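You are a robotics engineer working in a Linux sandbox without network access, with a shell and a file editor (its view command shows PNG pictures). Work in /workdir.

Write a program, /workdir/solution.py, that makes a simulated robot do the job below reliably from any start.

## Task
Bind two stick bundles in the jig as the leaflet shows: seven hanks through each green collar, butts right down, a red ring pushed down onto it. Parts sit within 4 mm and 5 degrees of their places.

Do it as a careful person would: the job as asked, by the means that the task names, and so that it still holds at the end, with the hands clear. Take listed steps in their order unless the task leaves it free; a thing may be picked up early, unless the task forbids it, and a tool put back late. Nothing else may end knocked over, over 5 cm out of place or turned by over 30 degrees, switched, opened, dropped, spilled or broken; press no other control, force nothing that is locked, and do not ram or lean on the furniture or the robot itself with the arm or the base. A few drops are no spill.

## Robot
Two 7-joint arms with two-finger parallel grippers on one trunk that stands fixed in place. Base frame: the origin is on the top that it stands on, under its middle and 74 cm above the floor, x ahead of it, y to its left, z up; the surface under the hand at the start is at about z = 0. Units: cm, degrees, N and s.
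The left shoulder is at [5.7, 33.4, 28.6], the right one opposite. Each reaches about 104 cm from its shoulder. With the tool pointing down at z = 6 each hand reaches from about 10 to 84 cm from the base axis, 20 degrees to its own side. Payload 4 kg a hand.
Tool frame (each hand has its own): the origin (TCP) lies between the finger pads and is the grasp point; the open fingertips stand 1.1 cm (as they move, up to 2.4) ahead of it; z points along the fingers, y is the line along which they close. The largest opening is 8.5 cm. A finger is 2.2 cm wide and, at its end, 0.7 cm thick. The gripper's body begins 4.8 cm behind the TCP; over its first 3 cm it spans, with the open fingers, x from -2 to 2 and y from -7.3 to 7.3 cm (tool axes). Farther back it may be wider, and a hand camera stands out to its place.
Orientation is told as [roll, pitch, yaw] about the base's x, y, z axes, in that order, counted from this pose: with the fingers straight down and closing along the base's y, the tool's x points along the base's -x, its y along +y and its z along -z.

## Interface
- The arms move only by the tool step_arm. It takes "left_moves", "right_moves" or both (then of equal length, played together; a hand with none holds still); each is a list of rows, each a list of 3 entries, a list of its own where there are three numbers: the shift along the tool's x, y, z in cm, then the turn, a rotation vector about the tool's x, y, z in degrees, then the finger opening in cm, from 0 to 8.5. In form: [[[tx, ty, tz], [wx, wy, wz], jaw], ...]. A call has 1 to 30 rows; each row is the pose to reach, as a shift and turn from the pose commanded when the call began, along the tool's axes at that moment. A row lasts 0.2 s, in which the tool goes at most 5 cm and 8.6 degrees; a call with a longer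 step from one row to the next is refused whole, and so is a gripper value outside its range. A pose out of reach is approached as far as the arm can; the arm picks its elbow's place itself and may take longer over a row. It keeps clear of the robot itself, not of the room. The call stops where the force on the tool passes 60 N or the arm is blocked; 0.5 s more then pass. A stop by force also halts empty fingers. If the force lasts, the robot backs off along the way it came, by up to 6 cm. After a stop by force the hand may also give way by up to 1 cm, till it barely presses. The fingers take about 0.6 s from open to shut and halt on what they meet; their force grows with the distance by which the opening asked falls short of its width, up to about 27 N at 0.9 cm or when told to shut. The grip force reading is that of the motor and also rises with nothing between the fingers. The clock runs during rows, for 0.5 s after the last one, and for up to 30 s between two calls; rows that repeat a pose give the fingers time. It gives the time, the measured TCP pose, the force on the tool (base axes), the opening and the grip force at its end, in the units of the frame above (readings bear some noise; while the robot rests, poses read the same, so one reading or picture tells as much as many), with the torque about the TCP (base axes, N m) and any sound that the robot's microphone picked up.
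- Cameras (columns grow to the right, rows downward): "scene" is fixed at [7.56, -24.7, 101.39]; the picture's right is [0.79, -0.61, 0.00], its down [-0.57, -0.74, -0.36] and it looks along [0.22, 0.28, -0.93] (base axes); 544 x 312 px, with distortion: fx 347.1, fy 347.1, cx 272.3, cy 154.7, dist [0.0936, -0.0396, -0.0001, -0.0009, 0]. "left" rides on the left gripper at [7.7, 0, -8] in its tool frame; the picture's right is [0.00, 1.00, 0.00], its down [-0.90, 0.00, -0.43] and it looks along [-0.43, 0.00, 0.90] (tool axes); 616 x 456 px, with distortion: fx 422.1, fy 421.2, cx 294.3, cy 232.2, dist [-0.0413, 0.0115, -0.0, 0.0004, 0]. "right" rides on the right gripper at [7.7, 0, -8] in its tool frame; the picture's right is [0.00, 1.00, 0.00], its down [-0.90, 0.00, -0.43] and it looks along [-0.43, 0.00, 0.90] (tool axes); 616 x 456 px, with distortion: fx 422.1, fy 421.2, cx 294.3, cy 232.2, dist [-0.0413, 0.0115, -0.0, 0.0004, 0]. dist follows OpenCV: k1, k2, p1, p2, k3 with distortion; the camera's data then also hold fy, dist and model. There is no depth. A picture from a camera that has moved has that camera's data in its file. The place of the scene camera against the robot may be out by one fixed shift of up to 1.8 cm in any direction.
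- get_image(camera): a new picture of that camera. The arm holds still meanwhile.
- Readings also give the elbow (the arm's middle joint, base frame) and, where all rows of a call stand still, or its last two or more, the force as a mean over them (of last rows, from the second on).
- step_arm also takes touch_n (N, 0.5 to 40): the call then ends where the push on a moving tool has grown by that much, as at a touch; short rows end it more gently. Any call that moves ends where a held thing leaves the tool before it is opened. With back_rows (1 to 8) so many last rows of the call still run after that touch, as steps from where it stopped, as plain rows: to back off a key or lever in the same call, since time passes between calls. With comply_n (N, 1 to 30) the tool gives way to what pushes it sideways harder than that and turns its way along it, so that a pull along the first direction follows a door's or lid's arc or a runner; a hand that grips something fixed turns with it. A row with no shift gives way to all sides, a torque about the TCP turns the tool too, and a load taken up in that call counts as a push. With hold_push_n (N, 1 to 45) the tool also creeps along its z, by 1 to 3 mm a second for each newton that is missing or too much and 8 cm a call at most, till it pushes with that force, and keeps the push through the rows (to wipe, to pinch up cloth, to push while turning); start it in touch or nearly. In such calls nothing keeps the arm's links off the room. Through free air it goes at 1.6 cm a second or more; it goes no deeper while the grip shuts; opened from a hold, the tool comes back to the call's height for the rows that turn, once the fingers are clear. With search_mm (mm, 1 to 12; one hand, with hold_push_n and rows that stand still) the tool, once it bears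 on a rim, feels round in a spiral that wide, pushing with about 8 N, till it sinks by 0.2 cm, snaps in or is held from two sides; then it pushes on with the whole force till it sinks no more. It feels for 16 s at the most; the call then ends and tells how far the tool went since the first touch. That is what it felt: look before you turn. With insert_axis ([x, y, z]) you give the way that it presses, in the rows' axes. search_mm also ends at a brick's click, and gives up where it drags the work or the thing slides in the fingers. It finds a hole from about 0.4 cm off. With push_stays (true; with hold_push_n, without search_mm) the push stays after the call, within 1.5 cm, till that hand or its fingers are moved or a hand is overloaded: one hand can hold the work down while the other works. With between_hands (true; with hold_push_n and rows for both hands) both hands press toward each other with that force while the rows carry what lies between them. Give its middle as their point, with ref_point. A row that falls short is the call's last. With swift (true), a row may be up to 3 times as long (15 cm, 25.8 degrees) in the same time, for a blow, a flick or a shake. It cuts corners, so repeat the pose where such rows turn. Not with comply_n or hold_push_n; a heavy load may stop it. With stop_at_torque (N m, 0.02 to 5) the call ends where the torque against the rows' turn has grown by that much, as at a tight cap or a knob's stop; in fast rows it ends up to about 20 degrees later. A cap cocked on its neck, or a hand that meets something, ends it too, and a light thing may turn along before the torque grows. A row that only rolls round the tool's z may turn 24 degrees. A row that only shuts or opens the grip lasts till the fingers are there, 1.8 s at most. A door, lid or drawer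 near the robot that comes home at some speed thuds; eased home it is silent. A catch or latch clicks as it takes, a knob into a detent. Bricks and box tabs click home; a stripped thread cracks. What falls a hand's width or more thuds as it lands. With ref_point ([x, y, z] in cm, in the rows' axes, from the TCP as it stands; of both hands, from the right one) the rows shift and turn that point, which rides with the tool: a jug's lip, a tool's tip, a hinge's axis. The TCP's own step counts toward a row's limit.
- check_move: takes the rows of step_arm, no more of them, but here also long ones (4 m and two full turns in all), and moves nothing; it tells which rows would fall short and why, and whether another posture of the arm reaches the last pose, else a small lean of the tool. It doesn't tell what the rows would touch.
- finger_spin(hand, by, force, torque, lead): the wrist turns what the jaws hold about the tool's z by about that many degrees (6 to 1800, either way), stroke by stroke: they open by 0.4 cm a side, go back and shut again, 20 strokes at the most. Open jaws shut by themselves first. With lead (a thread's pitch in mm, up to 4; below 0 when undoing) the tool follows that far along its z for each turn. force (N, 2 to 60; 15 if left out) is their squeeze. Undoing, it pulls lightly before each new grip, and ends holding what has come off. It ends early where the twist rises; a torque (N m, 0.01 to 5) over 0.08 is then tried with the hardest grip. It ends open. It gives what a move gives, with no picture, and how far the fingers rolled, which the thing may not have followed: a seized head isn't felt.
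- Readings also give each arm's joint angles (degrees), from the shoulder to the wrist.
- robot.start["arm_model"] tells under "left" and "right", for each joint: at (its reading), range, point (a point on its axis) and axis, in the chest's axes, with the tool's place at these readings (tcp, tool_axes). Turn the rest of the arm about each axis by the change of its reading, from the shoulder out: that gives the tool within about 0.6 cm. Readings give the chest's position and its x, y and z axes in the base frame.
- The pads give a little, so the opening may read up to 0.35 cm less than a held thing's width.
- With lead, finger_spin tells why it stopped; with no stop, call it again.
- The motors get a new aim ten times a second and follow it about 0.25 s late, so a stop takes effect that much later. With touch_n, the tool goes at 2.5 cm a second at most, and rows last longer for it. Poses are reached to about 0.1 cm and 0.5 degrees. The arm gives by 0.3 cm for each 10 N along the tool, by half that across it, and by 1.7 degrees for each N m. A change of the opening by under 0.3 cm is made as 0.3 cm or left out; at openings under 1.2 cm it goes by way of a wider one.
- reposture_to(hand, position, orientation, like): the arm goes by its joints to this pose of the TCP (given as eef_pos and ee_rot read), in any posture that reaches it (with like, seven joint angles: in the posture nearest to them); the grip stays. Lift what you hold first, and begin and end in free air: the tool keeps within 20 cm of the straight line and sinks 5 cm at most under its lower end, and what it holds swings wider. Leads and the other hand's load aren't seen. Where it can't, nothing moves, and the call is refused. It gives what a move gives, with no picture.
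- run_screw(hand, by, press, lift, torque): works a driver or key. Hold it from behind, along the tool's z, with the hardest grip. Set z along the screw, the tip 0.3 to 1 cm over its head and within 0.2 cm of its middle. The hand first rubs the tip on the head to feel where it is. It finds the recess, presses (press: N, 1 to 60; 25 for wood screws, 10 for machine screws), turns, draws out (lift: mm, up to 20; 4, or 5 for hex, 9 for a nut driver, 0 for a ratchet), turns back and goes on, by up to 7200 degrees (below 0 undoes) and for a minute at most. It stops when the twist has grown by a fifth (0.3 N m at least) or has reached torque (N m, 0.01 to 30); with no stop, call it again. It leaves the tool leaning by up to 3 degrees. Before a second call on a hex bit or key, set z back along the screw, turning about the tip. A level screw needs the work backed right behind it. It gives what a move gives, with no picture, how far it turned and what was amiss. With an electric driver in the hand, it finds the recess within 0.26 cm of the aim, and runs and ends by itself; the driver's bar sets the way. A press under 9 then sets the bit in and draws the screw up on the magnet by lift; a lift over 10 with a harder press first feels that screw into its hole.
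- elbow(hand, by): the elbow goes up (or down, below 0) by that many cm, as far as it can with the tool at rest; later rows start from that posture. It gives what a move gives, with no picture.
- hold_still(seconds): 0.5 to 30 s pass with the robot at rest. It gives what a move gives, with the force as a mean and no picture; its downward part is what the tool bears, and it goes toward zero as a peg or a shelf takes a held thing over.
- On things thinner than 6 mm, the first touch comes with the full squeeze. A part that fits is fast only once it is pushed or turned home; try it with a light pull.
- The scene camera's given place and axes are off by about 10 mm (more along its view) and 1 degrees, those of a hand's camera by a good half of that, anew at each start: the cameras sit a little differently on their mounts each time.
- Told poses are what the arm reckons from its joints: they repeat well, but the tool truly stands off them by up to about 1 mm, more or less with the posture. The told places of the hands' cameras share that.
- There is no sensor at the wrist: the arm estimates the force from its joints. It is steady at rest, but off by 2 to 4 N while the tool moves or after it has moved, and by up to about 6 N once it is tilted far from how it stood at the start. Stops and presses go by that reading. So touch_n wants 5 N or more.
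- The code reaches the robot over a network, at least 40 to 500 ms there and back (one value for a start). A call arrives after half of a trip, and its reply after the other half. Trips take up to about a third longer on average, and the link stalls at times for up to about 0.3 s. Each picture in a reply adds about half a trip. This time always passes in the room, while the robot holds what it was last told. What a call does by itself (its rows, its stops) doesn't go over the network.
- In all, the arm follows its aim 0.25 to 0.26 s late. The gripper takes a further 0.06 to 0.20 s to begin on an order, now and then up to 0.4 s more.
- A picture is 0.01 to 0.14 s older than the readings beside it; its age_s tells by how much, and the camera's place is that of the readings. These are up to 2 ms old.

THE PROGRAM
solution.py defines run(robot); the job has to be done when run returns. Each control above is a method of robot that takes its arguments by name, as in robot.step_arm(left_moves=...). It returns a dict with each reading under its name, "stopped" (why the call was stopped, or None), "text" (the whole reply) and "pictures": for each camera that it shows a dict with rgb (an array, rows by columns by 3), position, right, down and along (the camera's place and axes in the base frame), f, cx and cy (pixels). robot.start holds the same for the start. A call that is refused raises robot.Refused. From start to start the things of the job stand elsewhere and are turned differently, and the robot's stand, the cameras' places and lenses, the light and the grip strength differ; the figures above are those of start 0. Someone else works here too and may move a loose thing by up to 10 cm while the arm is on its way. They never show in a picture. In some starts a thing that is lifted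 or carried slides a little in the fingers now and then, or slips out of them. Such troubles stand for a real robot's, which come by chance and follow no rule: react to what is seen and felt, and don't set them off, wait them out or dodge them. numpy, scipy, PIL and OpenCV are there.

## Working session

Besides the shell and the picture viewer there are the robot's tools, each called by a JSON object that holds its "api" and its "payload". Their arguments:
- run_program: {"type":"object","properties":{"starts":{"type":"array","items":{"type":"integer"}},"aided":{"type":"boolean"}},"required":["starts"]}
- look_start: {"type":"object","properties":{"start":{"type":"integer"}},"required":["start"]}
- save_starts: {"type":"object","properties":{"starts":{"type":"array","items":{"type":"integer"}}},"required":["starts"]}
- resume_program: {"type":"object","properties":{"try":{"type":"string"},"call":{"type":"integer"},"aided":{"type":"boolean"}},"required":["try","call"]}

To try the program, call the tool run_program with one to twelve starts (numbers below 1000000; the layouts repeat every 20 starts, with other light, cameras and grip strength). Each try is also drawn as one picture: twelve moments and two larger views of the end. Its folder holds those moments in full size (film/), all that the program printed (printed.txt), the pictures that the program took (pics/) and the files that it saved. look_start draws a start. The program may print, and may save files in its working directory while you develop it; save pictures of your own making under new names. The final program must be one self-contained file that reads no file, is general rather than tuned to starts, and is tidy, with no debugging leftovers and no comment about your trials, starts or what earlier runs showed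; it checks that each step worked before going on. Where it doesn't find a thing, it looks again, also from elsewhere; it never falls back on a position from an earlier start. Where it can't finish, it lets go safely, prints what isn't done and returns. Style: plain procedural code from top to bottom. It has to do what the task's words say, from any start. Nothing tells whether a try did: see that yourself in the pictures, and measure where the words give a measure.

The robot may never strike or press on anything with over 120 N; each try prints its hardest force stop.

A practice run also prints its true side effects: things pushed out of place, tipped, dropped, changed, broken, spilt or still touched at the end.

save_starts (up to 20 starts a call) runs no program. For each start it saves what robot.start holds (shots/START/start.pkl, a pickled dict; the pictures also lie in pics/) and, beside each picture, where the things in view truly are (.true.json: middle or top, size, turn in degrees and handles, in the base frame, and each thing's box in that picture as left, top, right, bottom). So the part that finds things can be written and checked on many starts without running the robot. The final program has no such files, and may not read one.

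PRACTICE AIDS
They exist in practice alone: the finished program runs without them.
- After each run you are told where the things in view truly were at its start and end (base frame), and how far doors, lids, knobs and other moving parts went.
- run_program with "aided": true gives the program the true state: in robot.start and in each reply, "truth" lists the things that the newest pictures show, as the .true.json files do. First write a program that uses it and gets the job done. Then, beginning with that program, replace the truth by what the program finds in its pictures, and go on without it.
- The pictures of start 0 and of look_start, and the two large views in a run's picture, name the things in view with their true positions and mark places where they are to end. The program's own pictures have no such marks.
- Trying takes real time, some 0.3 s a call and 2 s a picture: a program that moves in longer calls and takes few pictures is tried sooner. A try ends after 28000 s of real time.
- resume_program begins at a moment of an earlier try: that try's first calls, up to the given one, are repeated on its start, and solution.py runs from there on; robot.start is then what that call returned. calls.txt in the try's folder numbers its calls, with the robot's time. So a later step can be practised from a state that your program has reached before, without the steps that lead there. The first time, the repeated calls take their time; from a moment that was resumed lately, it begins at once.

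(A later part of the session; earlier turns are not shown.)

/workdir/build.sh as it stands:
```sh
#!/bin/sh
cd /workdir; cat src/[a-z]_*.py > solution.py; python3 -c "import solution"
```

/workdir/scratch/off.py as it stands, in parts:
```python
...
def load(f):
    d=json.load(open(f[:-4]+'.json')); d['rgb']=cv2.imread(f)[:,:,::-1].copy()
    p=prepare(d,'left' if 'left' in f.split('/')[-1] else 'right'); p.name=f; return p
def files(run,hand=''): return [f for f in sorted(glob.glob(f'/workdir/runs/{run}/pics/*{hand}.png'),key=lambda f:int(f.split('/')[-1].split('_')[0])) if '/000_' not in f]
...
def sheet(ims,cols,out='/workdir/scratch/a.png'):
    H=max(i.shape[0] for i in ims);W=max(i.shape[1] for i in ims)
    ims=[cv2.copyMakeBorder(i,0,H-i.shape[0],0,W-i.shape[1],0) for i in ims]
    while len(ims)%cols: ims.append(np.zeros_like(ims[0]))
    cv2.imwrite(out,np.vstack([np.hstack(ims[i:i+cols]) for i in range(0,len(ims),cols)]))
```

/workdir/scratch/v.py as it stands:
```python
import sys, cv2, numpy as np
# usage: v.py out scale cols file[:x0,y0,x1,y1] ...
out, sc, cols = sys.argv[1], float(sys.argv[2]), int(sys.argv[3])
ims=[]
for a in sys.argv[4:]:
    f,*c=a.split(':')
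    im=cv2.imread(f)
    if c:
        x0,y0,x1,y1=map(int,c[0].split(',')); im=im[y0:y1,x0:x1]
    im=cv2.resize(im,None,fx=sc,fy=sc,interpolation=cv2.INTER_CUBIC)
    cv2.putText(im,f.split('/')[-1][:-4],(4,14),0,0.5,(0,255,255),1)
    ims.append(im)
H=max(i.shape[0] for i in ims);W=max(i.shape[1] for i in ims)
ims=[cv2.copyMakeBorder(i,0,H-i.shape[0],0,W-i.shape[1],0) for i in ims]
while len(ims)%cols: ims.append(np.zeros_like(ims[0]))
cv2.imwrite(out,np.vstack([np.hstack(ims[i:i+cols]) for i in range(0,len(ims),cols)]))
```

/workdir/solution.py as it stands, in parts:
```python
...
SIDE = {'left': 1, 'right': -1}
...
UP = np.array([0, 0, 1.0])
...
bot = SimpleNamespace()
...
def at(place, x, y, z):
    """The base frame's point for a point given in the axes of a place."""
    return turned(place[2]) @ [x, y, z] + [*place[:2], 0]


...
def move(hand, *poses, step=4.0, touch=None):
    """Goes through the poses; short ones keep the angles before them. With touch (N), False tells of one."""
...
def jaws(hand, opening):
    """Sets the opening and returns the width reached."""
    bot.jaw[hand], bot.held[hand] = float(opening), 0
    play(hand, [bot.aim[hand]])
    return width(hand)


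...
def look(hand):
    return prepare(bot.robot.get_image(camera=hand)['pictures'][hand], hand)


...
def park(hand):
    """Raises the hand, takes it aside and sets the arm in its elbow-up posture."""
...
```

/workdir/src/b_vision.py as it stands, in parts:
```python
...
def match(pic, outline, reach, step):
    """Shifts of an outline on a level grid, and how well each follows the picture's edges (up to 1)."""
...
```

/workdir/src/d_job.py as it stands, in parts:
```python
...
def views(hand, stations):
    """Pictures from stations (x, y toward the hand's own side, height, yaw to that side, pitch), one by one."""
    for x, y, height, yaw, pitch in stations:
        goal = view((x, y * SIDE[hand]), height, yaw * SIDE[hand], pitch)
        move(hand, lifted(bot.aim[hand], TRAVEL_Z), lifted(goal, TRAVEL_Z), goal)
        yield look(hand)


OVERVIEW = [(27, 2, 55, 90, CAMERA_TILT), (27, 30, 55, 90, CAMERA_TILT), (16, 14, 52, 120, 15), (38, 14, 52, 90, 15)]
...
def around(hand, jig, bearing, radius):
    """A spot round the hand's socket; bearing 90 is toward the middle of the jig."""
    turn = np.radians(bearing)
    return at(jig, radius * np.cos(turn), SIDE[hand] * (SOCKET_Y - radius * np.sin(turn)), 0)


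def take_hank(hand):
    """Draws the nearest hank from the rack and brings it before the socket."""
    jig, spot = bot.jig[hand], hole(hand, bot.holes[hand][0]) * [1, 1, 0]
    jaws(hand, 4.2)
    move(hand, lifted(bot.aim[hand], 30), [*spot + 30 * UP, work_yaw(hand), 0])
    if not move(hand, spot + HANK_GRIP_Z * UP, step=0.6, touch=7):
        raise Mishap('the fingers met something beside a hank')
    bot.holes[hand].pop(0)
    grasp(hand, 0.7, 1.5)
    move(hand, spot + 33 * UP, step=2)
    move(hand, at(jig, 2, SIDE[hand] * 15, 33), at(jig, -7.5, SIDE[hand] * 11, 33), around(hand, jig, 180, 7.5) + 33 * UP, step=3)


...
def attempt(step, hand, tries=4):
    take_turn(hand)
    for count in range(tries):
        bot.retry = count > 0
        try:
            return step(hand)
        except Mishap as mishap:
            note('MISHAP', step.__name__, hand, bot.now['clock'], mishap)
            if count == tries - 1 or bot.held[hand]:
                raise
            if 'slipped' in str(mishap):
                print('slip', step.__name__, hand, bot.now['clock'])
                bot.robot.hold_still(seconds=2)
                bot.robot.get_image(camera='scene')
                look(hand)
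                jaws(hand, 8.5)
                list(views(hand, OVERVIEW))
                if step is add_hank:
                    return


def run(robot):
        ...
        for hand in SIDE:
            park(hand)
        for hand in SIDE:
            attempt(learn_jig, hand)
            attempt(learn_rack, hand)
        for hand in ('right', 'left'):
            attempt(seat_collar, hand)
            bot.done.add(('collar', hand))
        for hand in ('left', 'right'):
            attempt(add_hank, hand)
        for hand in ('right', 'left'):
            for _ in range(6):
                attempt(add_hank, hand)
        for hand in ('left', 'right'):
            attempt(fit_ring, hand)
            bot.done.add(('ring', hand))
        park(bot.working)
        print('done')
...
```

```bash
cd /workdir && grep -B8 -A6 "slipped" runs/013_start104/log.txt runs/013_start106/log.txt | cut -d- -f2- | cut -c1-220; ls runs/013_start104/pics | grep png | sed -n '22,36p' | tr '\n' ' '; ls runs/013_start106/pics | grep scene; ls runs/013_start108/pics | grep png | tail -8
```

```text
       #66 step left t118.9 [26.97, 33.45, 44.43] [0.1, 25.8, 90.0] F[1.1, -1.7, -0.4] w7.03 q[-15  -9  15  95 -21 106 116]  
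       #67 step left t122.8 [13.08, 4.07, 12.52] [0.0, -15.1, 179.7] F[0.5, 0.9, 0.4] w7.03 q[ -70  -43 -102  123  -52   74   -3]  
       #68 pic left
       #69 step left t124.3 [11.87, 4.0, 7.16] [0.0, -15.2, 179.6] F[-0.9, -1.1, 1.0] w7.03 q[ -74  -45 -114  127  -59   64    0]  
       #70 step left t126.6 [11.89, 3.97, 3.72] [0.1, -15.1, 179.6] F[-0.6, -0.7, 1.4] w7.03 q[ -78  -48 -119  129  -64   61    5]  
       #71 step left t128.4 [11.87, 3.98, 3.72] [0.1, -15.1, 179.6] F[-1.0, -0.4, 1.2] w4.75 q[ -78  -49 -119  129  -64   61    5]  
 128.4 way left [34.55  2.95  3.4 ] 4 17.84 [ 34.55   2.64   7.01  90.   -15.  ] 1.86 [ 2.63  7.63  7.96 17.99  5.21 11.8  25.74 28.93]
       #72 step left t131.6 [25.73, 2.32, 16.03] [0.2, -15.0, 124.4] F[0.7, -0.7, 0.1] w0.0 q[ -90  -40 -121   99  -29   76   33] stopped in row 12 (left hand): the held thing left the tool; the commanded pose is now the
runs/013_start104/log.txt: 131.6 MISHAP seat_collar left 131.6 the part slipped out of the fingers
       #73 hold right t134.2 [38.03, -41.95, 43.97] [0.1, -0.1, -89.9] F[1.1, -1.1, 1.6] w7.03 q[-23   3  -8  79   0  98 105]  
       #74 pic scene
       #75 pic left
       #76 step left t136.4 [25.74, 2.31, 16.03] [0.2, -15.0, 124.5] F[0.8, -0.8, -0.1] w8.51 q[ -90  -40 -121   99  -29   76   33]  
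       #77 step left t139.8 [27.03, 5.46, 44.52] [0.1, 25.7, 89.7] F[-1.2, -0.6, -1.4] w8.51 q[ -64   18 -121   93    1   75   36]  
       #78 pic left
-
       #164 step right t351.6 [23.36, -6.59, 28.73] [-0.2, -0.2, -89.8] F[-0.5, -0.9, 1.1] w2.16 q[-58 -29 -81 106 -29  81  73]  
       #165 step right t353.0 [23.36, -6.59, 28.72] [-0.2, -0.2, -89.8] F[-0.5, -1.0, 1.0] w0.0 q[-58 -29 -81 106 -29  81  73]  
       #166 step right t354.0 [23.37, -6.58, 30.96] [-0.1, -0.1, -89.8] F[0.5, 0.0, -0.7] w0.0 q[-56 -28 -79 103 -27  84  72]  
       #167 step right t355.6 [23.38, -6.59, 30.92] [-0.2, -0.2, -89.8] F[0.4, 0.0, -0.5] w4.28 q[-56 -28 -79 103 -27  84  72]  
       #168 step right t358.1 [31.95, -32.62, 30.02] [-0.2, 0.0, -89.8] F[-0.5, 1.4, -0.8] w4.24 q[-59  -7 -51 112  -6  73  99]  
       #169 step right t360.9 [31.9, -32.55, 25.17] [-0.2, -0.1, -89.8] F[-0.3, 0.0, 1.5] w4.24 q[-57  -2 -54 119  -2  63  93]  
       #170 step right t362.2 [31.9, -32.55, 25.15] [-0.2, -0.2, -89.8] F[0.2, -0.2, 1.2] w1.04 q[-57  -2 -54 119  -2  63  93]  
       #171 step right t363.7 [31.9, -32.46, 32.53] [0.0, -0.2, -89.8] F[-0.4, -0.4, -1.5] w0.0 q[-59  -9 -50 108  -7  78 101] stopped in row 4 (right hand): the held thing left the tool; the commanded pose is now the me
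runs/013_start106/log.txt: 363.7 MISHAP add_hank right 363.7 the part slipped out of the fingers
       #172 hold right t366.4 [31.92, -32.46, 32.51] [-0.2, -0.2, -89.8] F[-0.9, -1.2, -1.0] w0.0 q[-59  -9 -50 108  -7  78 101]  
       #173 pic scene
       #174 pic right
       #175 step right t368.9 [31.91, -32.46, 32.51] [-0.2, -0.2, -89.8] F[-0.9, -1.1, -1.2] w8.53 q[-59  -9 -50 108  -7  78 101]  
       #176 step right t371.7 [26.74, -5.38, 44.37] [-0.1, 25.2, -89.7] F[-0.3, -1.0, 1.2] w8.53 q[-51 -20 -55  93 -42  96  82]  
       #177 pic right
059_right.png 066_right.png 074_right.png 080_left.png 082_left.png 086_left.png 094_scene.png 095_left.png 098_left.png 101_left.png 103_left.png 105_left.png 108_left.png 110_left.png 112_left.png 000_scene.json
000_scene.png
208_scene.json
208_scene.png
319_left.png
321_left.png
323_left.png
326_left.png
331_left.png
340_left.png
345_left.png
348_left.png
```

```bash
cd /workdir && R=runs/013_start; python3 scratch/v.py scratch/a.png 0.8 4 ${R}108/pics/319_left.png ${R}108/pics/345_left.png ${R}108/pics/348_left.png ${R}108/film/$(ls ${R}108/film | tail -1) ${R}100/pics/000_scene.png ${R}102/pics/000_scene.png ${R}104/pics/094_scene.png ${R}105/pics/000_scene.png ${R}106/pics/208_scene.png ${R}107/pics/000_scene.png ${R}108/pics/000_scene.png ${R}109/pics/000_scene.png; grep -E "gather|held ring|ring down" ${R}108/log.txt; ls ${R}108/pics | grep png | tail -12 | tr '\n' ' '
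```

```text
 561.0 gather 3.4 0.0
 572.7 gather 3.4 0.1
 582.7 gather 3.4 0.0
 616.2 held ring [0.16 0.14 2.1 ] 0.17 1.0
 641.9 held ring [-0.72 -0.06  1.45] 2.04 1.0
 646.4 ring down [ 0.18  0.04 25.67] False [0.6, 0.2, -0.5]
277_left.png 290_left.png 314_left.png 316_left.png 319_left.png 321_left.png 323_left.png 326_left.png 331_left.png 340_left.png 345_left.png 348_left.png 
```

View /workdir/scratch/a.png

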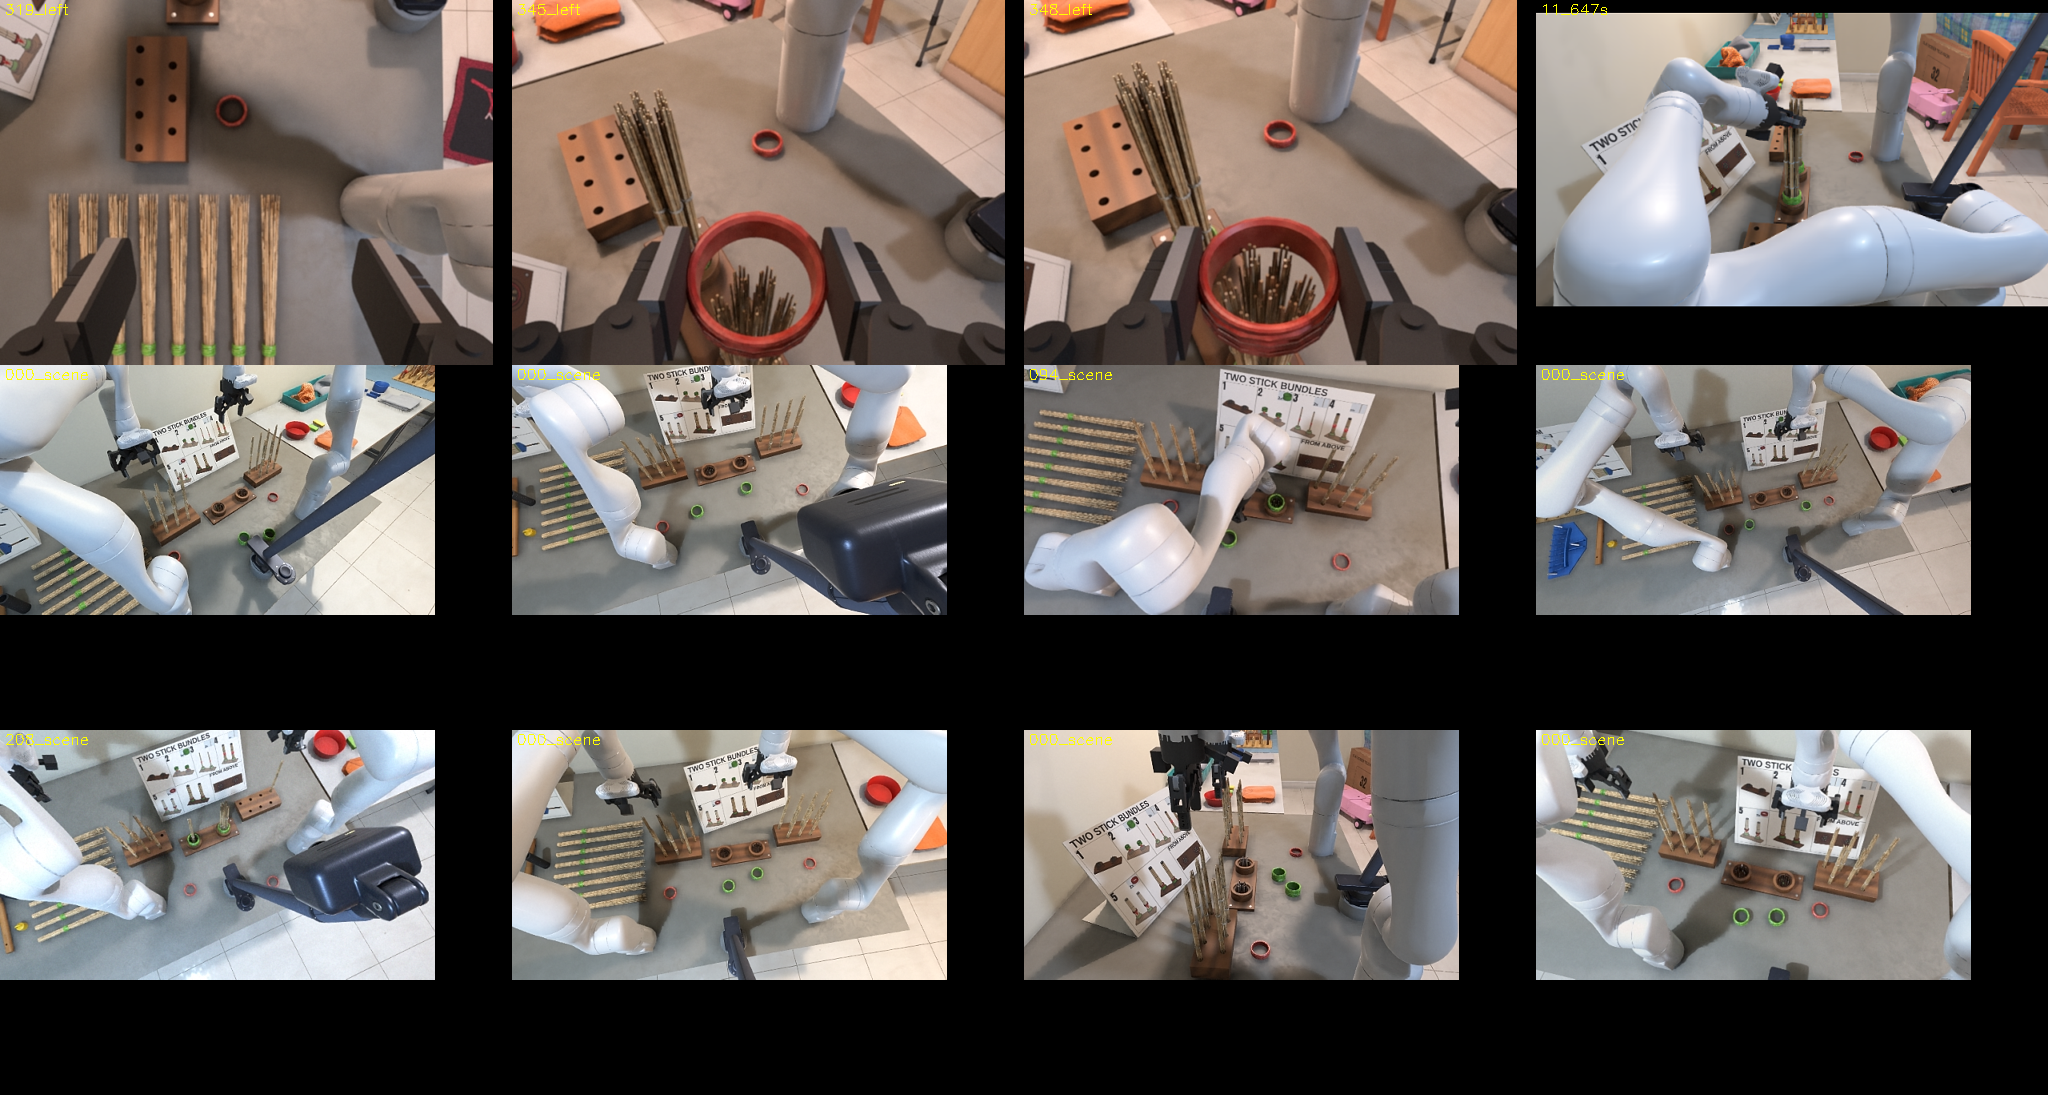

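```bash
cd /workdir && R=runs/013_start; python3 scratch/v.py scratch/a.png 2.5 3 ${R}108/pics/314_left.png:190,216,430,456 ${R}108/pics/345_left.png:190,216,430,456 ${R}108/pics/348_left.png:190,216,430,456 $(ls runs/013_start102/pics/*left.png | tail -5 | head -2 | sed 's/$/:190,216,430,456/') ${R}108/pics/290_left.png:190,216,430,456; tail -9 ${R}108/log.txt | cut -c1-200
```

```text
       #298 step left t641.9 [34.92, -1.31, 29.99] [0.3, 61.9, 60.3] F[0.3, 0.3, -0.7] w4.77 q[-28  71 -96 101  18  53  63]  
       #299 pic left
 641.9 refine [-0.18 -0.02] 64 0.59
 641.9 held ring [-0.72 -0.06  1.45] 2.04 1.0
       #300 step left t643.7 [34.74, -1.26, 28.71] [0.3, 62.0, 60.3] F[-0.2, 1.0, 0.1] w4.77 q[-28  72 -95 102  19  52  64]  
       #301 step left t646.4 [34.9, -1.3, 27.79] [0.3, 61.9, 60.4] F[0.6, 0.2, -0.5] w4.74 q[-28  73 -94 103  19  51  65] stopped in row 9 (left hand): the force on the tool changed by as much as was 
 646.4 ring down [ 0.18  0.04 25.67] False [0.6, 0.2, -0.5]
       #302 pic left
 646.4 MISHAP fit_ring left 646.4 the ring would not go down the bundle
```

View /workdir/scratch/a.png

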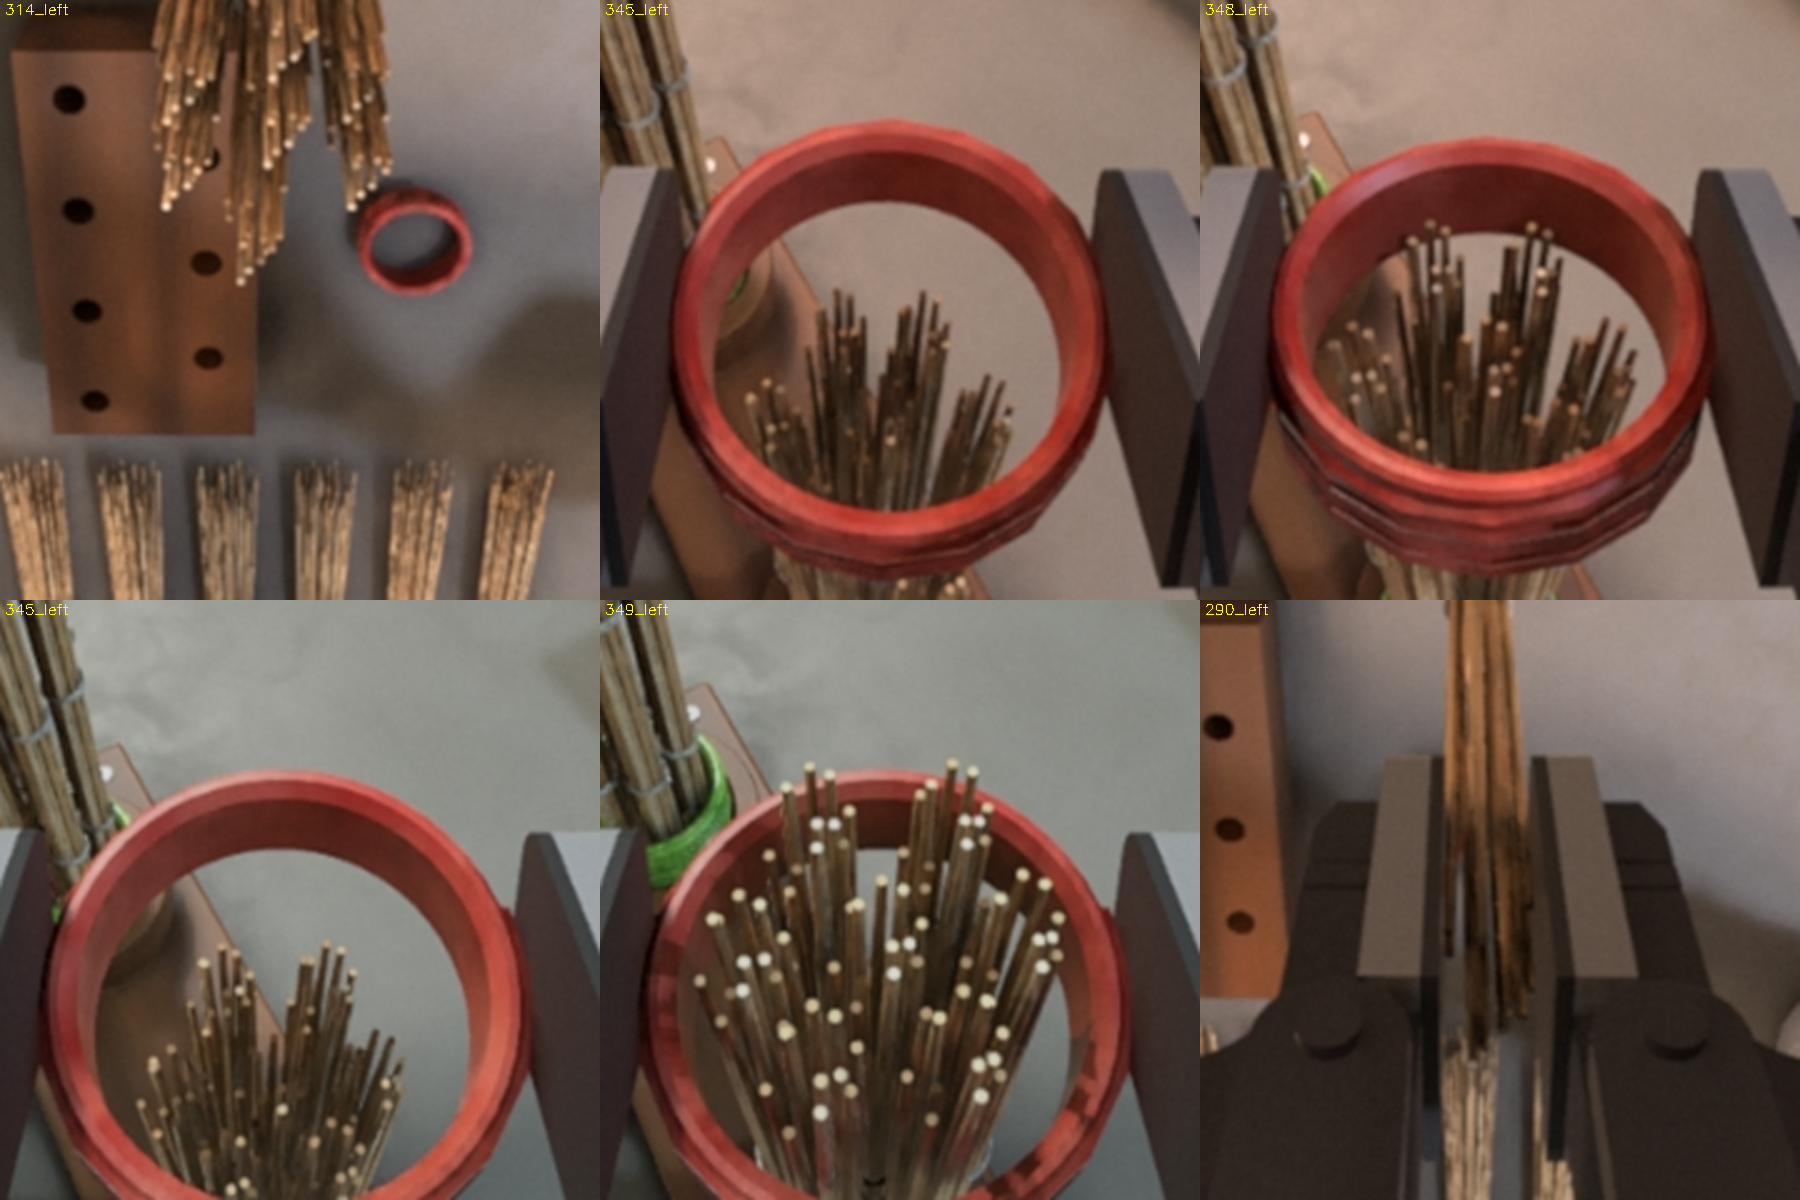

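```bash
cd /workdir && cat > src/z_dev.py <<'E'


import builtins, traceback, pickle, base64, os
np.set_printoptions(precision=2, suppress=True, linewidth=200)
LOG, STATES, SHOTS = [], {}, []
DEV = SimpleNamespace(countdown=None, resume=None, body=None, drop=lambda hand, w: None, rng=None, first=0)
def note(*a):
    LOG.append(f"{bot.now['clock']:6.1f} " + ' '.join(str(np.round(x, 2) if isinstance(x, (float, np.floating)) else x) for x in a))
def snapshot(label=''):
    STATES[bot.robot.n] = pickle.dumps({k: v for k, v in vars(bot).items() if k not in ('robot', 'now')})
    LOG.append(f"       # state {bot.robot.n} {label}")
class Spy:
    def __init__(self, robot): self.robot = robot; self.n = DEV.first
    def __getattr__(self, name):
        f = getattr(self.robot, name)
        if not callable(f) or name == 'Refused': return f
        def call(**k):
            h = k.get('hand') or ('left' if 'left_moves' in k else 'right')
            rows, dropped = k.get(h + '_moves'), False
            if name == 'step_arm' and DEV.countdown is not None and DEV.countdown[0] == h:
                if not bot.held[h]: DEV.countdown = None
                elif DEV.countdown[1] < len(rows):
                    i = DEV.countdown[1]; DEV.countdown = None; dropped = True
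                    k[h + '_moves'] = rows[:i] + [[r[0], r[1], bot.held[h] + 1.0] for r in rows[i:i + 2]]
                else: DEV.countdown = (h, DEV.countdown[1] - len(rows))
            r = f(**k); self.n += 1
            if dropped:
                r = dict(f(**{h + '_moves': [[[0, 0, 0], [0, 0, 0], 0]]})); self.n += 1
                r['stopped'] = 'test drop'; note('EVENT test drop', h, r[h + '_eef_pos'])
            if name == 'get_image':
                LOG.append(f"       #{self.n} pic {k['camera']}")
                SHOTS.append(dict(n=self.n, camera=k['camera'], position=r['pictures'][k['camera']]['position'], truth=r.get('truth'), state=pickle.dumps({k: v for k, v in vars(bot).items() if k not in ('robot', 'now')}), now={k: v for k, v in bot.now.items() if k not in ('pictures', 'truth', 'text', 'arm_model')}))
            elif name != 'check_move':
                heard = [l for l in r['text'].split('\n') if l.startswith('heard')]
                LOG.append(f"       #{self.n} {name[:4]} {h} t{r['clock']} {r[h + '_eef_pos']} {r[h + '_ee_rot']} F{r[h + '_force']} w{r[h + '_gripper_width']} q{np.round(r[h + '_joint angles']).astype(int)} e{np.round(r[h + '_elbow']).astype(int)} {(r['stopped'] or '')[:110]} {heard or ''}")
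            return r
        return call
real_grasp = grasp
def grasp(hand, *a, **k):
    real_grasp(hand, *a, **k)
    rows = DEV.drop(hand, bot.held[hand])
    DEV.countdown = None if rows is None else (hand, int(rows))
real_attempt = attempt
def attempt(step, *a, **k):
    snapshot(f'{step.__name__} {a}')
    return real_attempt(step, *a, **k)
real_run = run
def run(robot):
    DEV.rng = np.random.default_rng(int(abs(sum(robot.start['left_eef_pos']) + robot.start['pictures']['scene']['rgb'].sum() if 'scene' in robot.start.get('pictures', {}) else 1)))
    try:
        if DEV.resume:
            vars(bot).update(pickle.loads(base64.b64decode(DEV.resume)))
            bot.robot, bot.now = Spy(robot), robot.start
            DEV.body()
        else:
            real_run(Spy(robot))
    except Exception:
        LOG.append(traceback.format_exc()); print(traceback.format_exc()[-400:])
    finally:
        open('log.txt', 'w').write('\n'.join(LOG) + '\n')
        pickle.dump(STATES, open('states.pkl', 'wb')); pickle.dump(SHOTS, open('shots.pkl', 'wb'))
E
python3 - <<'E'
p='/workdir/src/d_job.py'; s=open(p).read()
s=s.replace("move(hand, at(jig, 2, SIDE[hand] * 15, 33), at(jig, -7.5, SIDE[hand] * 11, 33), around(hand, jig, 180, 7.5) + 33 * UP, step=3)","move(hand, at(jig, -7.5, SIDE[hand] * 15, 33), around(hand, jig, 180, 7.5) + 33 * UP, step=3)")
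s=s.replace("""                print('slip', step.__name__, hand, bot.now['clock'])
                bot.robot.hold_still(seconds=2)
                bot.robot.get_image(camera='scene')
                look(hand)
                jaws(hand, 8.5)
                list(views(hand, OVERVIEW))
""","""                x, y = bot.aim[hand][0], bot.aim[hand][1] * SIDE[hand]
                x = max(x - 4, 24)
                jaws(hand, 8.5)
                list(views(hand, [(x, y, 50, 90, 15), (x + 10, y + 8, 50, 90, 20), (x - 10, y + 8, 50, 90, 20), (x - 10, y - 12, 50, 90, 20), (x + 10, y - 12, 50, 90, 20)]))
                park(hand)
""")
s=s.replace("""        for hand in ('left', 'right'):
            attempt(fit_ring, hand)""","""        for hand in ():
            attempt(fit_ring, hand)""")
open(p,'w').write(s)
E
cat > src/zz_test.py <<'E'
DEV.drop = lambda hand, w: DEV.rng.choice([1, 2, 3, 4, 5, 6, 7, 8, 9, 10, 11, 12, 14, 16, 18]) if w < 2 and DEV.rng.random() < 0.4 else None
E
sed -i 's#src/\[a-z\]_\*.py#src/[a-z]*_*.py#' build.sh; ./build.sh; tail -3 solution.py
```

```text
        open('log.txt', 'w').write('\n'.join(LOG) + '\n')
        pickle.dump(STATES, open('states.pkl', 'wb')); pickle.dump(SHOTS, open('shots.pkl', 'wb'))
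DEV.drop = lambda hand, w: DEV.rng.choice([1, 2, 3, 4, 5, 6, 7, 8, 9, 10, 11, 12, 14, 16, 18]) if w < 2 and DEV.rng.random() < 0.4 else None
```

{"api": "run_program", "payload": {"starts": [110,111,112,113,114,115], "aided": true}}

```text
start 110: the program ran to its end; ended at 571 s after 308 calls; force stops 0; side effects: none; picture: runs/014_start110/film.png
truly, at the start (base frame, cm): palm stick hank middle [42.6, 34.5, 13.3], turned -90.0 degrees; palm stick hank middle [42.6, 29.5, 13.3], turned -90.0 degrees; palm stick hank middle [42.6, 24.5, 13.3], turned -90.0 degrees; palm stick hank middle [42.6, 19.5, 13.3], turned -90.0 degrees; palm stick hank middle [37.6, 32.0, 13.3], turned -90.0 degrees; palm stick hank middle [37.6, 27.0, 13.3], turned -90.0 degrees; palm stick hank middle [37.6, 22.0, 13.3], turned -90.0 degrees; green raffia collar middle [27.4, 16.4, 1.4], turned 4.0 degrees; red raffia ring middle [24.8, 33.3, 0.8], turned 91.0 degrees; palm stick hank middle [42.6, -17.5, 13.3], turned -90.0 degrees; palm stick hank middle [42.6, -22.5, 13.3], turned -90.0 degrees; palm stick hank middle [42.6, -27.5, 13.3], turned -90.0 degrees; palm stick hank middle [42.6, -32.5, 13.3], turned -90.0 degrees; palm stick hank middle [37.6, -20.0, 13.3], turned -90.0 degrees; palm stick hank middle [37.6, -25.0, 13.3], turned -90.0 degrees; palm stick hank middle [37.6, -30.0, 13.3], turned -90.0 degrees
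truly, at the end (base frame, cm): palm stick hank middle [35.7, 7.2, 13.7], turned -89.0 degrees; palm stick hank middle [34.5, 6.6, 13.7], turned -90.0 degrees; palm stick hank middle [42.3, 24.5, 13.3], turned -91.0 degrees; palm stick hank middle [23.5, -5.1, 0.6], turned -1.0 degrees; palm stick hank middle [25.5, 12.6, 0.6], turned -31.0 degrees; palm stick hank middle [27.9, -6.5, 0.6], turned -178.0 degrees; palm stick hank middle [34.5, 8.0, 13.7], turned -90.0 degrees; green raffia collar middle [34.5, 7.9, 4.8], turned -11.0 degrees; red raffia ring middle [24.8, 33.3, 0.8], turned 91.0 degrees; palm stick hank middle [34.5, -6.0, 13.7], turned -90.0 degrees; palm stick hank middle [35.7, -6.6, 13.7], turned -90.0 degrees; palm stick hank middle [26.6, -18.8, 0.6], turned -170.0 degrees; palm stick hank middle [34.5, -4.6, 13.7], turned -90.0 degrees; palm stick hank middle [13.3, -10.8, 0.6], turned 46.0 degrees; palm stick hank middle [19.2, -12.4, 0.6], turned -58.0 degrees; green raffia collar middle [34.6, -6.0, 4.8], turned -130.0 degrees
done

start 111: the program ran to its end; ended at 549 s after 294 calls; force stops 0; side effects: none; picture: runs/014_start111/film.png
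truly, at the start (base frame, cm): palm stick hank middle [42.6, 34.5, 13.3], turned -90.0 degrees; palm stick hank middle [42.6, 29.5, 13.3], turned -90.0 degrees; palm stick hank middle [42.6, 24.5, 13.3], turned -90.0 degrees; palm stick hank middle [42.6, 19.5, 13.3], turned -90.0 degrees; palm stick hank middle [37.6, 32.0, 13.3], turned -90.0 degrees; palm stick hank middle [37.6, 27.0, 13.3], turned -90.0 degrees; palm stick hank middle [37.6, 22.0, 13.3], turned -90.0 degrees; green raffia collar middle [25.9, 19.6, 1.4], turned 148.0 degrees; red raffia ring middle [17.6, 23.3, 0.8], turned 8.0 degrees; palm stick hank middle [42.6, -17.5, 13.3], turned -90.0 degrees; palm stick hank middle [42.6, -22.5, 13.3], turned -90.0 degrees; palm stick hank middle [42.6, -27.5, 13.3], turned -90.0 degrees; palm stick hank middle [42.6, -32.5, 13.3], turned -90.0 degrees; palm stick hank middle [37.6, -20.0, 13.3], turned -90.0 degrees; palm stick hank middle [37.6, -25.0, 13.3], turned -90.0 degrees; palm stick hank middle [37.6, -30.0, 13.3], turned -90.0 degrees
truly, at the end (base frame, cm): palm stick hank middle [25.9, 16.5, 0.6], turned 161.0 degrees; palm stick hank middle [35.6, 8.6, 13.7], turned -90.0 degrees; palm stick hank middle [34.5, 6.6, 13.7], turned -90.0 degrees; palm stick hank middle [34.4, 8.0, 13.7], turned -89.0 degrees; palm stick hank middle [32.8, 7.3, 13.7], turned -90.0 degrees; palm stick hank middle [35.7, 7.3, 13.7], turned -90.0 degrees; palm stick hank middle [28.1, -2.5, 1.6], turned -78.0 degrees; green raffia collar middle [34.4, 8.0, 4.8], turned 150.0 degrees; red raffia ring middle [17.6, 23.3, 0.8], turned 8.0 degrees; palm stick hank middle [42.1, -17.6, 13.3], turned -90.0 degrees; palm stick hank middle [34.5, -4.6, 13.7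], turned -90.0 degrees; palm stick hank middle [19.8, -16.7, 0.6], turned -127.0 degrees; palm stick hank middle [41.9, -32.3, 13.3], turned -90.0 degrees; palm stick hank middle [34.5, -6.0, 13.7], turned -90.0 degrees; palm stick hank middle [35.7, -5.3, 13.7], turned -90.0 degrees; palm stick hank middle [35.6, -6.6, 13.7], turned -90.0 degrees
done

start 112: the program ran to its end; ended at 641 s after 315 calls; force stops 0; side effects: bind hank1 is still touched; picture: runs/014_start112/film.png
truly, at the start (base frame, cm): palm stick hank middle [37.6, 29.5, 13.3], turned -90.0 degrees; palm stick hank middle [37.6, 24.5, 13.3], turned -90.0 degrees; palm stick hank middle [37.6, 19.5, 13.3], turned -90.0 degrees; palm stick hank middle [37.6, 14.5, 13.3], turned -90.0 degrees; palm stick hank middle [32.6, 27.0, 13.3], turned -90.0 degrees; palm stick hank middle [32.6, 22.0, 13.3], turned -90.0 degrees; palm stick hank middle [32.6, 17.0, 13.3], turned -90.0 degrees; green raffia collar middle [18.8, 5.8, 1.4], turned -14.0 degrees; red raffia ring middle [23.2, 16.0, 0.8], turned 104.0 degrees; palm stick hank middle [37.6, -22.5, 13.3], turned -90.0 degrees; palm stick hank middle [37.6, -27.5, 13.3], turned -90.0 degrees; palm stick hank middle [37.6, -32.5, 13.3], turned -90.0 degrees; palm stick hank middle [37.6, -37.5, 13.3], turned -90.0 degrees; palm stick hank middle [32.6, -25.0, 13.3], turned -90.0 degrees; palm stick hank middle [32.6, -30.0, 13.3], turned -90.0 degrees; palm stick hank middle [32.6, -35.0, 13.3], turned -90.0 degrees
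truly, at the end (base frame, cm): palm stick hank middle [17.6, -4.7, 21.6], turned -90.0 degrees; palm stick hank middle [27.9, 2.1, 9.8], turned -113.0 degrees; palm stick hank middle [29.5, 3.3, 13.7], turned -90.0 degrees; palm stick hank middle [7.7, 6.7, 0.6], turned 10.0 degrees; palm stick hank middle [30.8, 11.2, 0.6], turned 77.0 degrees; palm stick hank middle [29.2, 0.7, 13.7], turned -91.0 degrees; palm stick hank middle [31.4, 16.9, 13.3], turned -120.0 degrees; green raffia collar middle [29.5, 2.9, 5.0], turned -47.0 degrees; red raffia ring middle [23.3, 16.5, 0.8], turned 107.0 degrees; palm stick hank middle [32.6, -22.0, 15.0], turned -91.0 degrees; palm stick hank middle [29.5, -9.6, 13.7], turned -91.0 degrees; palm stick hank middle [30.7, -10.2, 13.7], turned -90.0 degrees; palm stick hank middle [28.4, -10.3, 13.7], turned -90.0 degrees; palm stick hank middle [29.5, -11.0, 13.7], turned -90.0 degrees; palm stick hank middle [31.9, -29.4, 13.3], turned -90.0 degrees; palm stick hank middle [30.8, -11.9, 13.7], turned -99.0 degrees
Not done: the hank could not be made out in the fingers

start 113: the program ran to its end; ended at 588 s after 319 calls; force stops 0; side effects: none; picture: runs/014_start113/film.png
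truly, at the start (base frame, cm): palm stick hank middle [42.6, 24.5, 13.3], turned -90.0 degrees; palm stick hank middle [42.6, 19.5, 13.3], turned -90.0 degrees; palm stick hank middle [42.6, 14.5, 13.3], turned -90.0 degrees; palm stick hank middle [42.6, 9.5, 13.3], turned -90.0 degrees; palm stick hank middle [37.6, 22.0, 13.3], turned -90.0 degrees; palm stick hank middle [37.6, 17.0, 13.3], turned -90.0 degrees; palm stick hank middle [37.6, 12.0, 13.3], turned -90.0 degrees; green raffia collar middle [14.8, -3.5, 1.4], turned -100.0 degrees; red raffia ring middle [13.7, 17.3, 0.8], turned 157.0 degrees; palm stick hank middle [42.6, -27.5, 13.3], turned -90.0 degrees; palm stick hank middle [42.6, -32.5, 13.3], turned -90.0 degrees; palm stick hank middle [42.6, -37.5, 13.3], turned -90.0 degrees; palm stick hank middle [42.6, -42.5, 13.3], turned -90.0 degrees; palm stick hank middle [37.6, -30.0, 13.3], turned -90.0 degrees; palm stick hank middle [37.6, -35.0, 13.3], turned -90.0 degrees; palm stick hank middle [37.6, -40.0, 13.3], turned -90.0 degrees
truly, at the end (base frame, cm): palm stick hank middle [35.7, -1.4, 13.7], turned -90.0 degrees; palm stick hank middle [34.5, -3.3, 13.7], turned -90.0 degrees; palm stick hank middle [25.4, -16.8, 2.9], turned 178.0 degrees; palm stick hank middle [36.5, -11.5, 1.8], turned 92.0 degrees; palm stick hank middle [35.7, -2.7, 13.7], turned -90.0 degrees; palm stick hank middle [34.4, -2.0, 13.7], turned -90.0 degrees; palm stick hank middle [15.5, 2.2, 0.6], turned 116.0 degrees; green raffia collar middle [34.5, -2.0, 4.8], turned -118.0 degrees; red raffia ring middle [13.7, 17.3, 0.8], turned 157.0 degrees; palm stick hank middle [18.0, -12.3, 0.6], turned 51.0 degrees; palm stick hank middle [16.1,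 -22.1, 0.6], turned -109.0 degrees; palm stick hank middle [34.5, -16.0, 13.7], turned -90.0 degrees; palm stick hank middle [35.7, -15.2, 13.7], turned -89.0 degrees; palm stick hank middle [36.4, -29.4, 13.3], turned -90.0 degrees; palm stick hank middle [22.9, -18.6, 1.7], turned 13.0 degrees; palm stick hank middle [34.4, -14.7, 13.7], turned -90.0 degrees
done

start 114: the program ran to its end; ended at 601 s after 306 calls; force stops 0; side effects: none; picture: runs/014_start114/film.png
truly, at the start (base frame, cm): palm stick hank middle [42.6, 34.5, 13.3], turned -90.0 degrees; palm stick hank middle [42.6, 29.5, 13.3], turned -90.0 degrees; palm stick hank middle [42.6, 24.5, 13.3], turned -90.0 degrees; palm stick hank middle [42.6, 19.5, 13.3], turned -90.0 degrees; palm stick hank middle [37.6, 32.0, 13.3], turned -90.0 degrees; palm stick hank middle [37.6, 27.0, 13.3], turned -90.0 degrees; palm stick hank middle [37.6, 22.0, 13.3], turned -90.0 degrees; green raffia collar middle [14.1, 10.4, 1.4], turned 4.0 degrees; red raffia ring middle [20.1, 29.0, 0.8], turned -149.0 degrees; palm stick hank middle [42.6, -17.5, 13.3], turned -90.0 degrees; palm stick hank middle [42.6, -22.5, 13.3], turned -90.0 degrees; palm stick hank middle [42.6, -27.5, 13.3], turned -90.0 degrees; palm stick hank middle [42.6, -32.5, 13.3], turned -90.0 degrees; palm stick hank middle [37.6, -20.0, 13.3], turned -90.0 degrees; palm stick hank middle [37.6, -25.0, 13.3], turned -90.0 degrees; palm stick hank middle [37.6, -30.0, 13.3], turned -90.0 degrees
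truly, at the end (base frame, cm): palm stick hank middle [35.7, 8.8, 13.7], turned -90.0 degrees; palm stick hank middle [23.5, -7.6, 1.8], turned -124.0 degrees; palm stick hank middle [28.5, -5.5, 0.6], turned -178.0 degrees; palm stick hank middle [34.5, 8.0, 13.7], turned -90.0 degrees; palm stick hank middle [35.7, 7.2, 13.7], turned -90.0 degrees; palm stick hank middle [34.5, 6.6, 13.7], turned -90.0 degrees; palm stick hank middle [26.9, -6.4, 0.6], turned -176.0 degrees; green raffia collar middle [34.6, 8.0, 4.8], turned 0.0 degrees; red raffia ring middle [20.1, 29.0, 0.8], turned -149.0 degrees; palm stick hank middle [34.5, -6.0, 13.7], turned -90.0 degrees; palm stick hank middle [34.5, -4.6, 13.7], turned -90.0 degrees; palm stick hank middle [35.8, -5.3, 13.7], turned -90.0 degrees; palm stick hank middle [35.7, -6.6, 13.7], turned -90.0 degrees; palm stick hank middle [17.3, -14.5, 0.6], turned -116.0 degrees; palm stick hank middle [31.5, -20.5, 1.2], turned -28.0 degrees; palm stick hank middle [18.8, -11.5, 1.4], turned -161.0 degrees
done

start 115: the program ran to its end; ended at 651 s after 367 calls; force stops 0; side effects: bind hank1 is still touched; picture: runs/014_start115/film.png
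truly, at the start (base frame, cm): palm stick hank middle [42.6, 24.5, 13.3], turned -90.0 degrees; palm stick hank middle [42.6, 19.5, 13.3], turned -90.0 degrees; palm stick hank middle [42.6, 14.5, 13.3], turned -90.0 degrees; palm stick hank middle [42.6, 9.5, 13.3], turned -90.0 degrees; palm stick hank middle [37.6, 22.0, 13.3], turned -90.0 degrees; palm stick hank middle [37.6, 17.0, 13.3], turned -90.0 degrees; palm stick hank middle [37.6, 12.0, 13.3], turned -90.0 degrees; green raffia collar middle [21.8, -5.6, 1.4], turned 129.0 degrees; red raffia ring middle [18.8, 11.7, 0.8], turned -30.0 degrees; palm stick hank middle [42.6, -27.5, 13.3], turned -90.0 degrees; palm stick hank middle [42.6, -32.5, 13.3], turned -90.0 degrees; palm stick hank middle [42.6, -37.5, 13.3], turned -90.0 degrees; palm stick hank middle [42.6, -42.5, 13.3], turned -90.0 degrees; palm stick hank middle [37.6, -30.0, 13.3], turned -90.0 degrees; palm stick hank middle [37.6, -35.0, 13.3], turned -90.0 degrees; palm stick hank middle [37.6, -40.0, 13.3], turned -90.0 degrees
truly, at the end (base frame, cm): palm stick hank middle [22.6, -9.2, 21.3], turned -90.0 degrees; palm stick hank middle [18.1, -9.4, 0.6], turned -174.0 degrees; palm stick hank middle [32.6, -3.2, 9.3], turned -85.0 degrees; palm stick hank middle [34.5, -1.7, 13.7], turned -90.0 degrees; palm stick hank middle [37.0, 22.0, 13.3], turned -90.0 degrees; palm stick hank middle [15.7, -11.3, 0.6], turned 15.0 degrees; palm stick hank middle [34.6, -4.3, 13.7], turned -89.0 degrees; green raffia collar middle [34.6, -2.1, 5.0], turned 128.0 degrees; red raffia ring middle [18.8, 11.7, 0.8], turned -30.0 degrees; palm stick hank middle [35.0, -6.6, 1.8], turned -78.0 degrees; palm stick hank middle [41.4, -32.5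, 13.3], turned -90.0 degrees; palm stick hank middle [34.6, -14.5, 13.7], turned -89.0 degrees; palm stick hank middle [35.6, -16.6, 13.7], turned -90.0 degrees; palm stick hank middle [34.5, -16.0, 13.7], turned -91.0 degrees; palm stick hank middle [15.6, -17.0, 0.6], turned -166.0 degrees; palm stick hank middle [36.0, -15.1, 13.7], turned -90.0 degrees
Not done: the hank could not be made out in the fingers
```

```bash
cd /workdir && cat > scratch/drops.py <<'E'
import pickle,re
exec(open('/workdir/scratch/off.py').read())
def events(pattern):
    """(run, hand, place, [pics], state, truth)"""
    for d in sorted(glob.glob(f'/workdir/runs/{pattern}')):
        shots=pickle.load(open(d+'/shots.pkl','rb')); log=open(d+'/log.txt').read().split('\n')
        fs=[f for f in files(d.split('/')[-1]) if 'scene' not in f]
        pos={f:json.load(open(f[:-4]+'.json'))['position'] for f in fs}
        assert len(fs)==len(shots),(len(fs),len(shots))
        for s,f in zip(shots,fs): s['file']=f
        n=0
        for l in log:
            m=re.match(r' +#(\d+) ',l)
            if m: n=int(m.group(1))
            if 'MISHAP add_hank' in l and 'slipped' in l:
                ss=[s for s in shots if s['n']>n][:5]
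                yield d.split('/')[-1],ss
E
cat > scratch/t.py <<'E'
exec(open('/workdir/scratch/drops.py').read())
ims=[]
for i,(run,ss) in enumerate(events('014_*')):
    im=cv2.resize(cv2.imread(ss[0]['file'])[:380,60:560],None,fx=.56,fy=.56,interpolation=cv2.INTER_AREA)
    cv2.putText(im,f"{i} {run[-3:]} {ss[0]['camera'][0]}",(3,14),0,.5,(0,255,255),1); ims.append(im)
print(len(ims)); sheet(ims,7)
print([t for t in ss[0]['truth'] if t.get('tilt',0)>10][:2])
E
python3 scratch/t.py
```

```text
38
[{'name': 'palm stick hank', 'centre': [18.1, -9.4, 0.6], 'size': [1.2, 1.2, 25.0], 'yaw': -174.0, 'tilt': 90, 'foot_top_z': [-0.1, 1.3]}, {'name': 'palm stick hank', 'centre': [32.9, -3.0, 9.3], 'size': [1.2, 1.2, 25.0], 'yaw': -88.0, 'tilt': 44, 'foot_top_z': [-0.1, 18.8]}]
```

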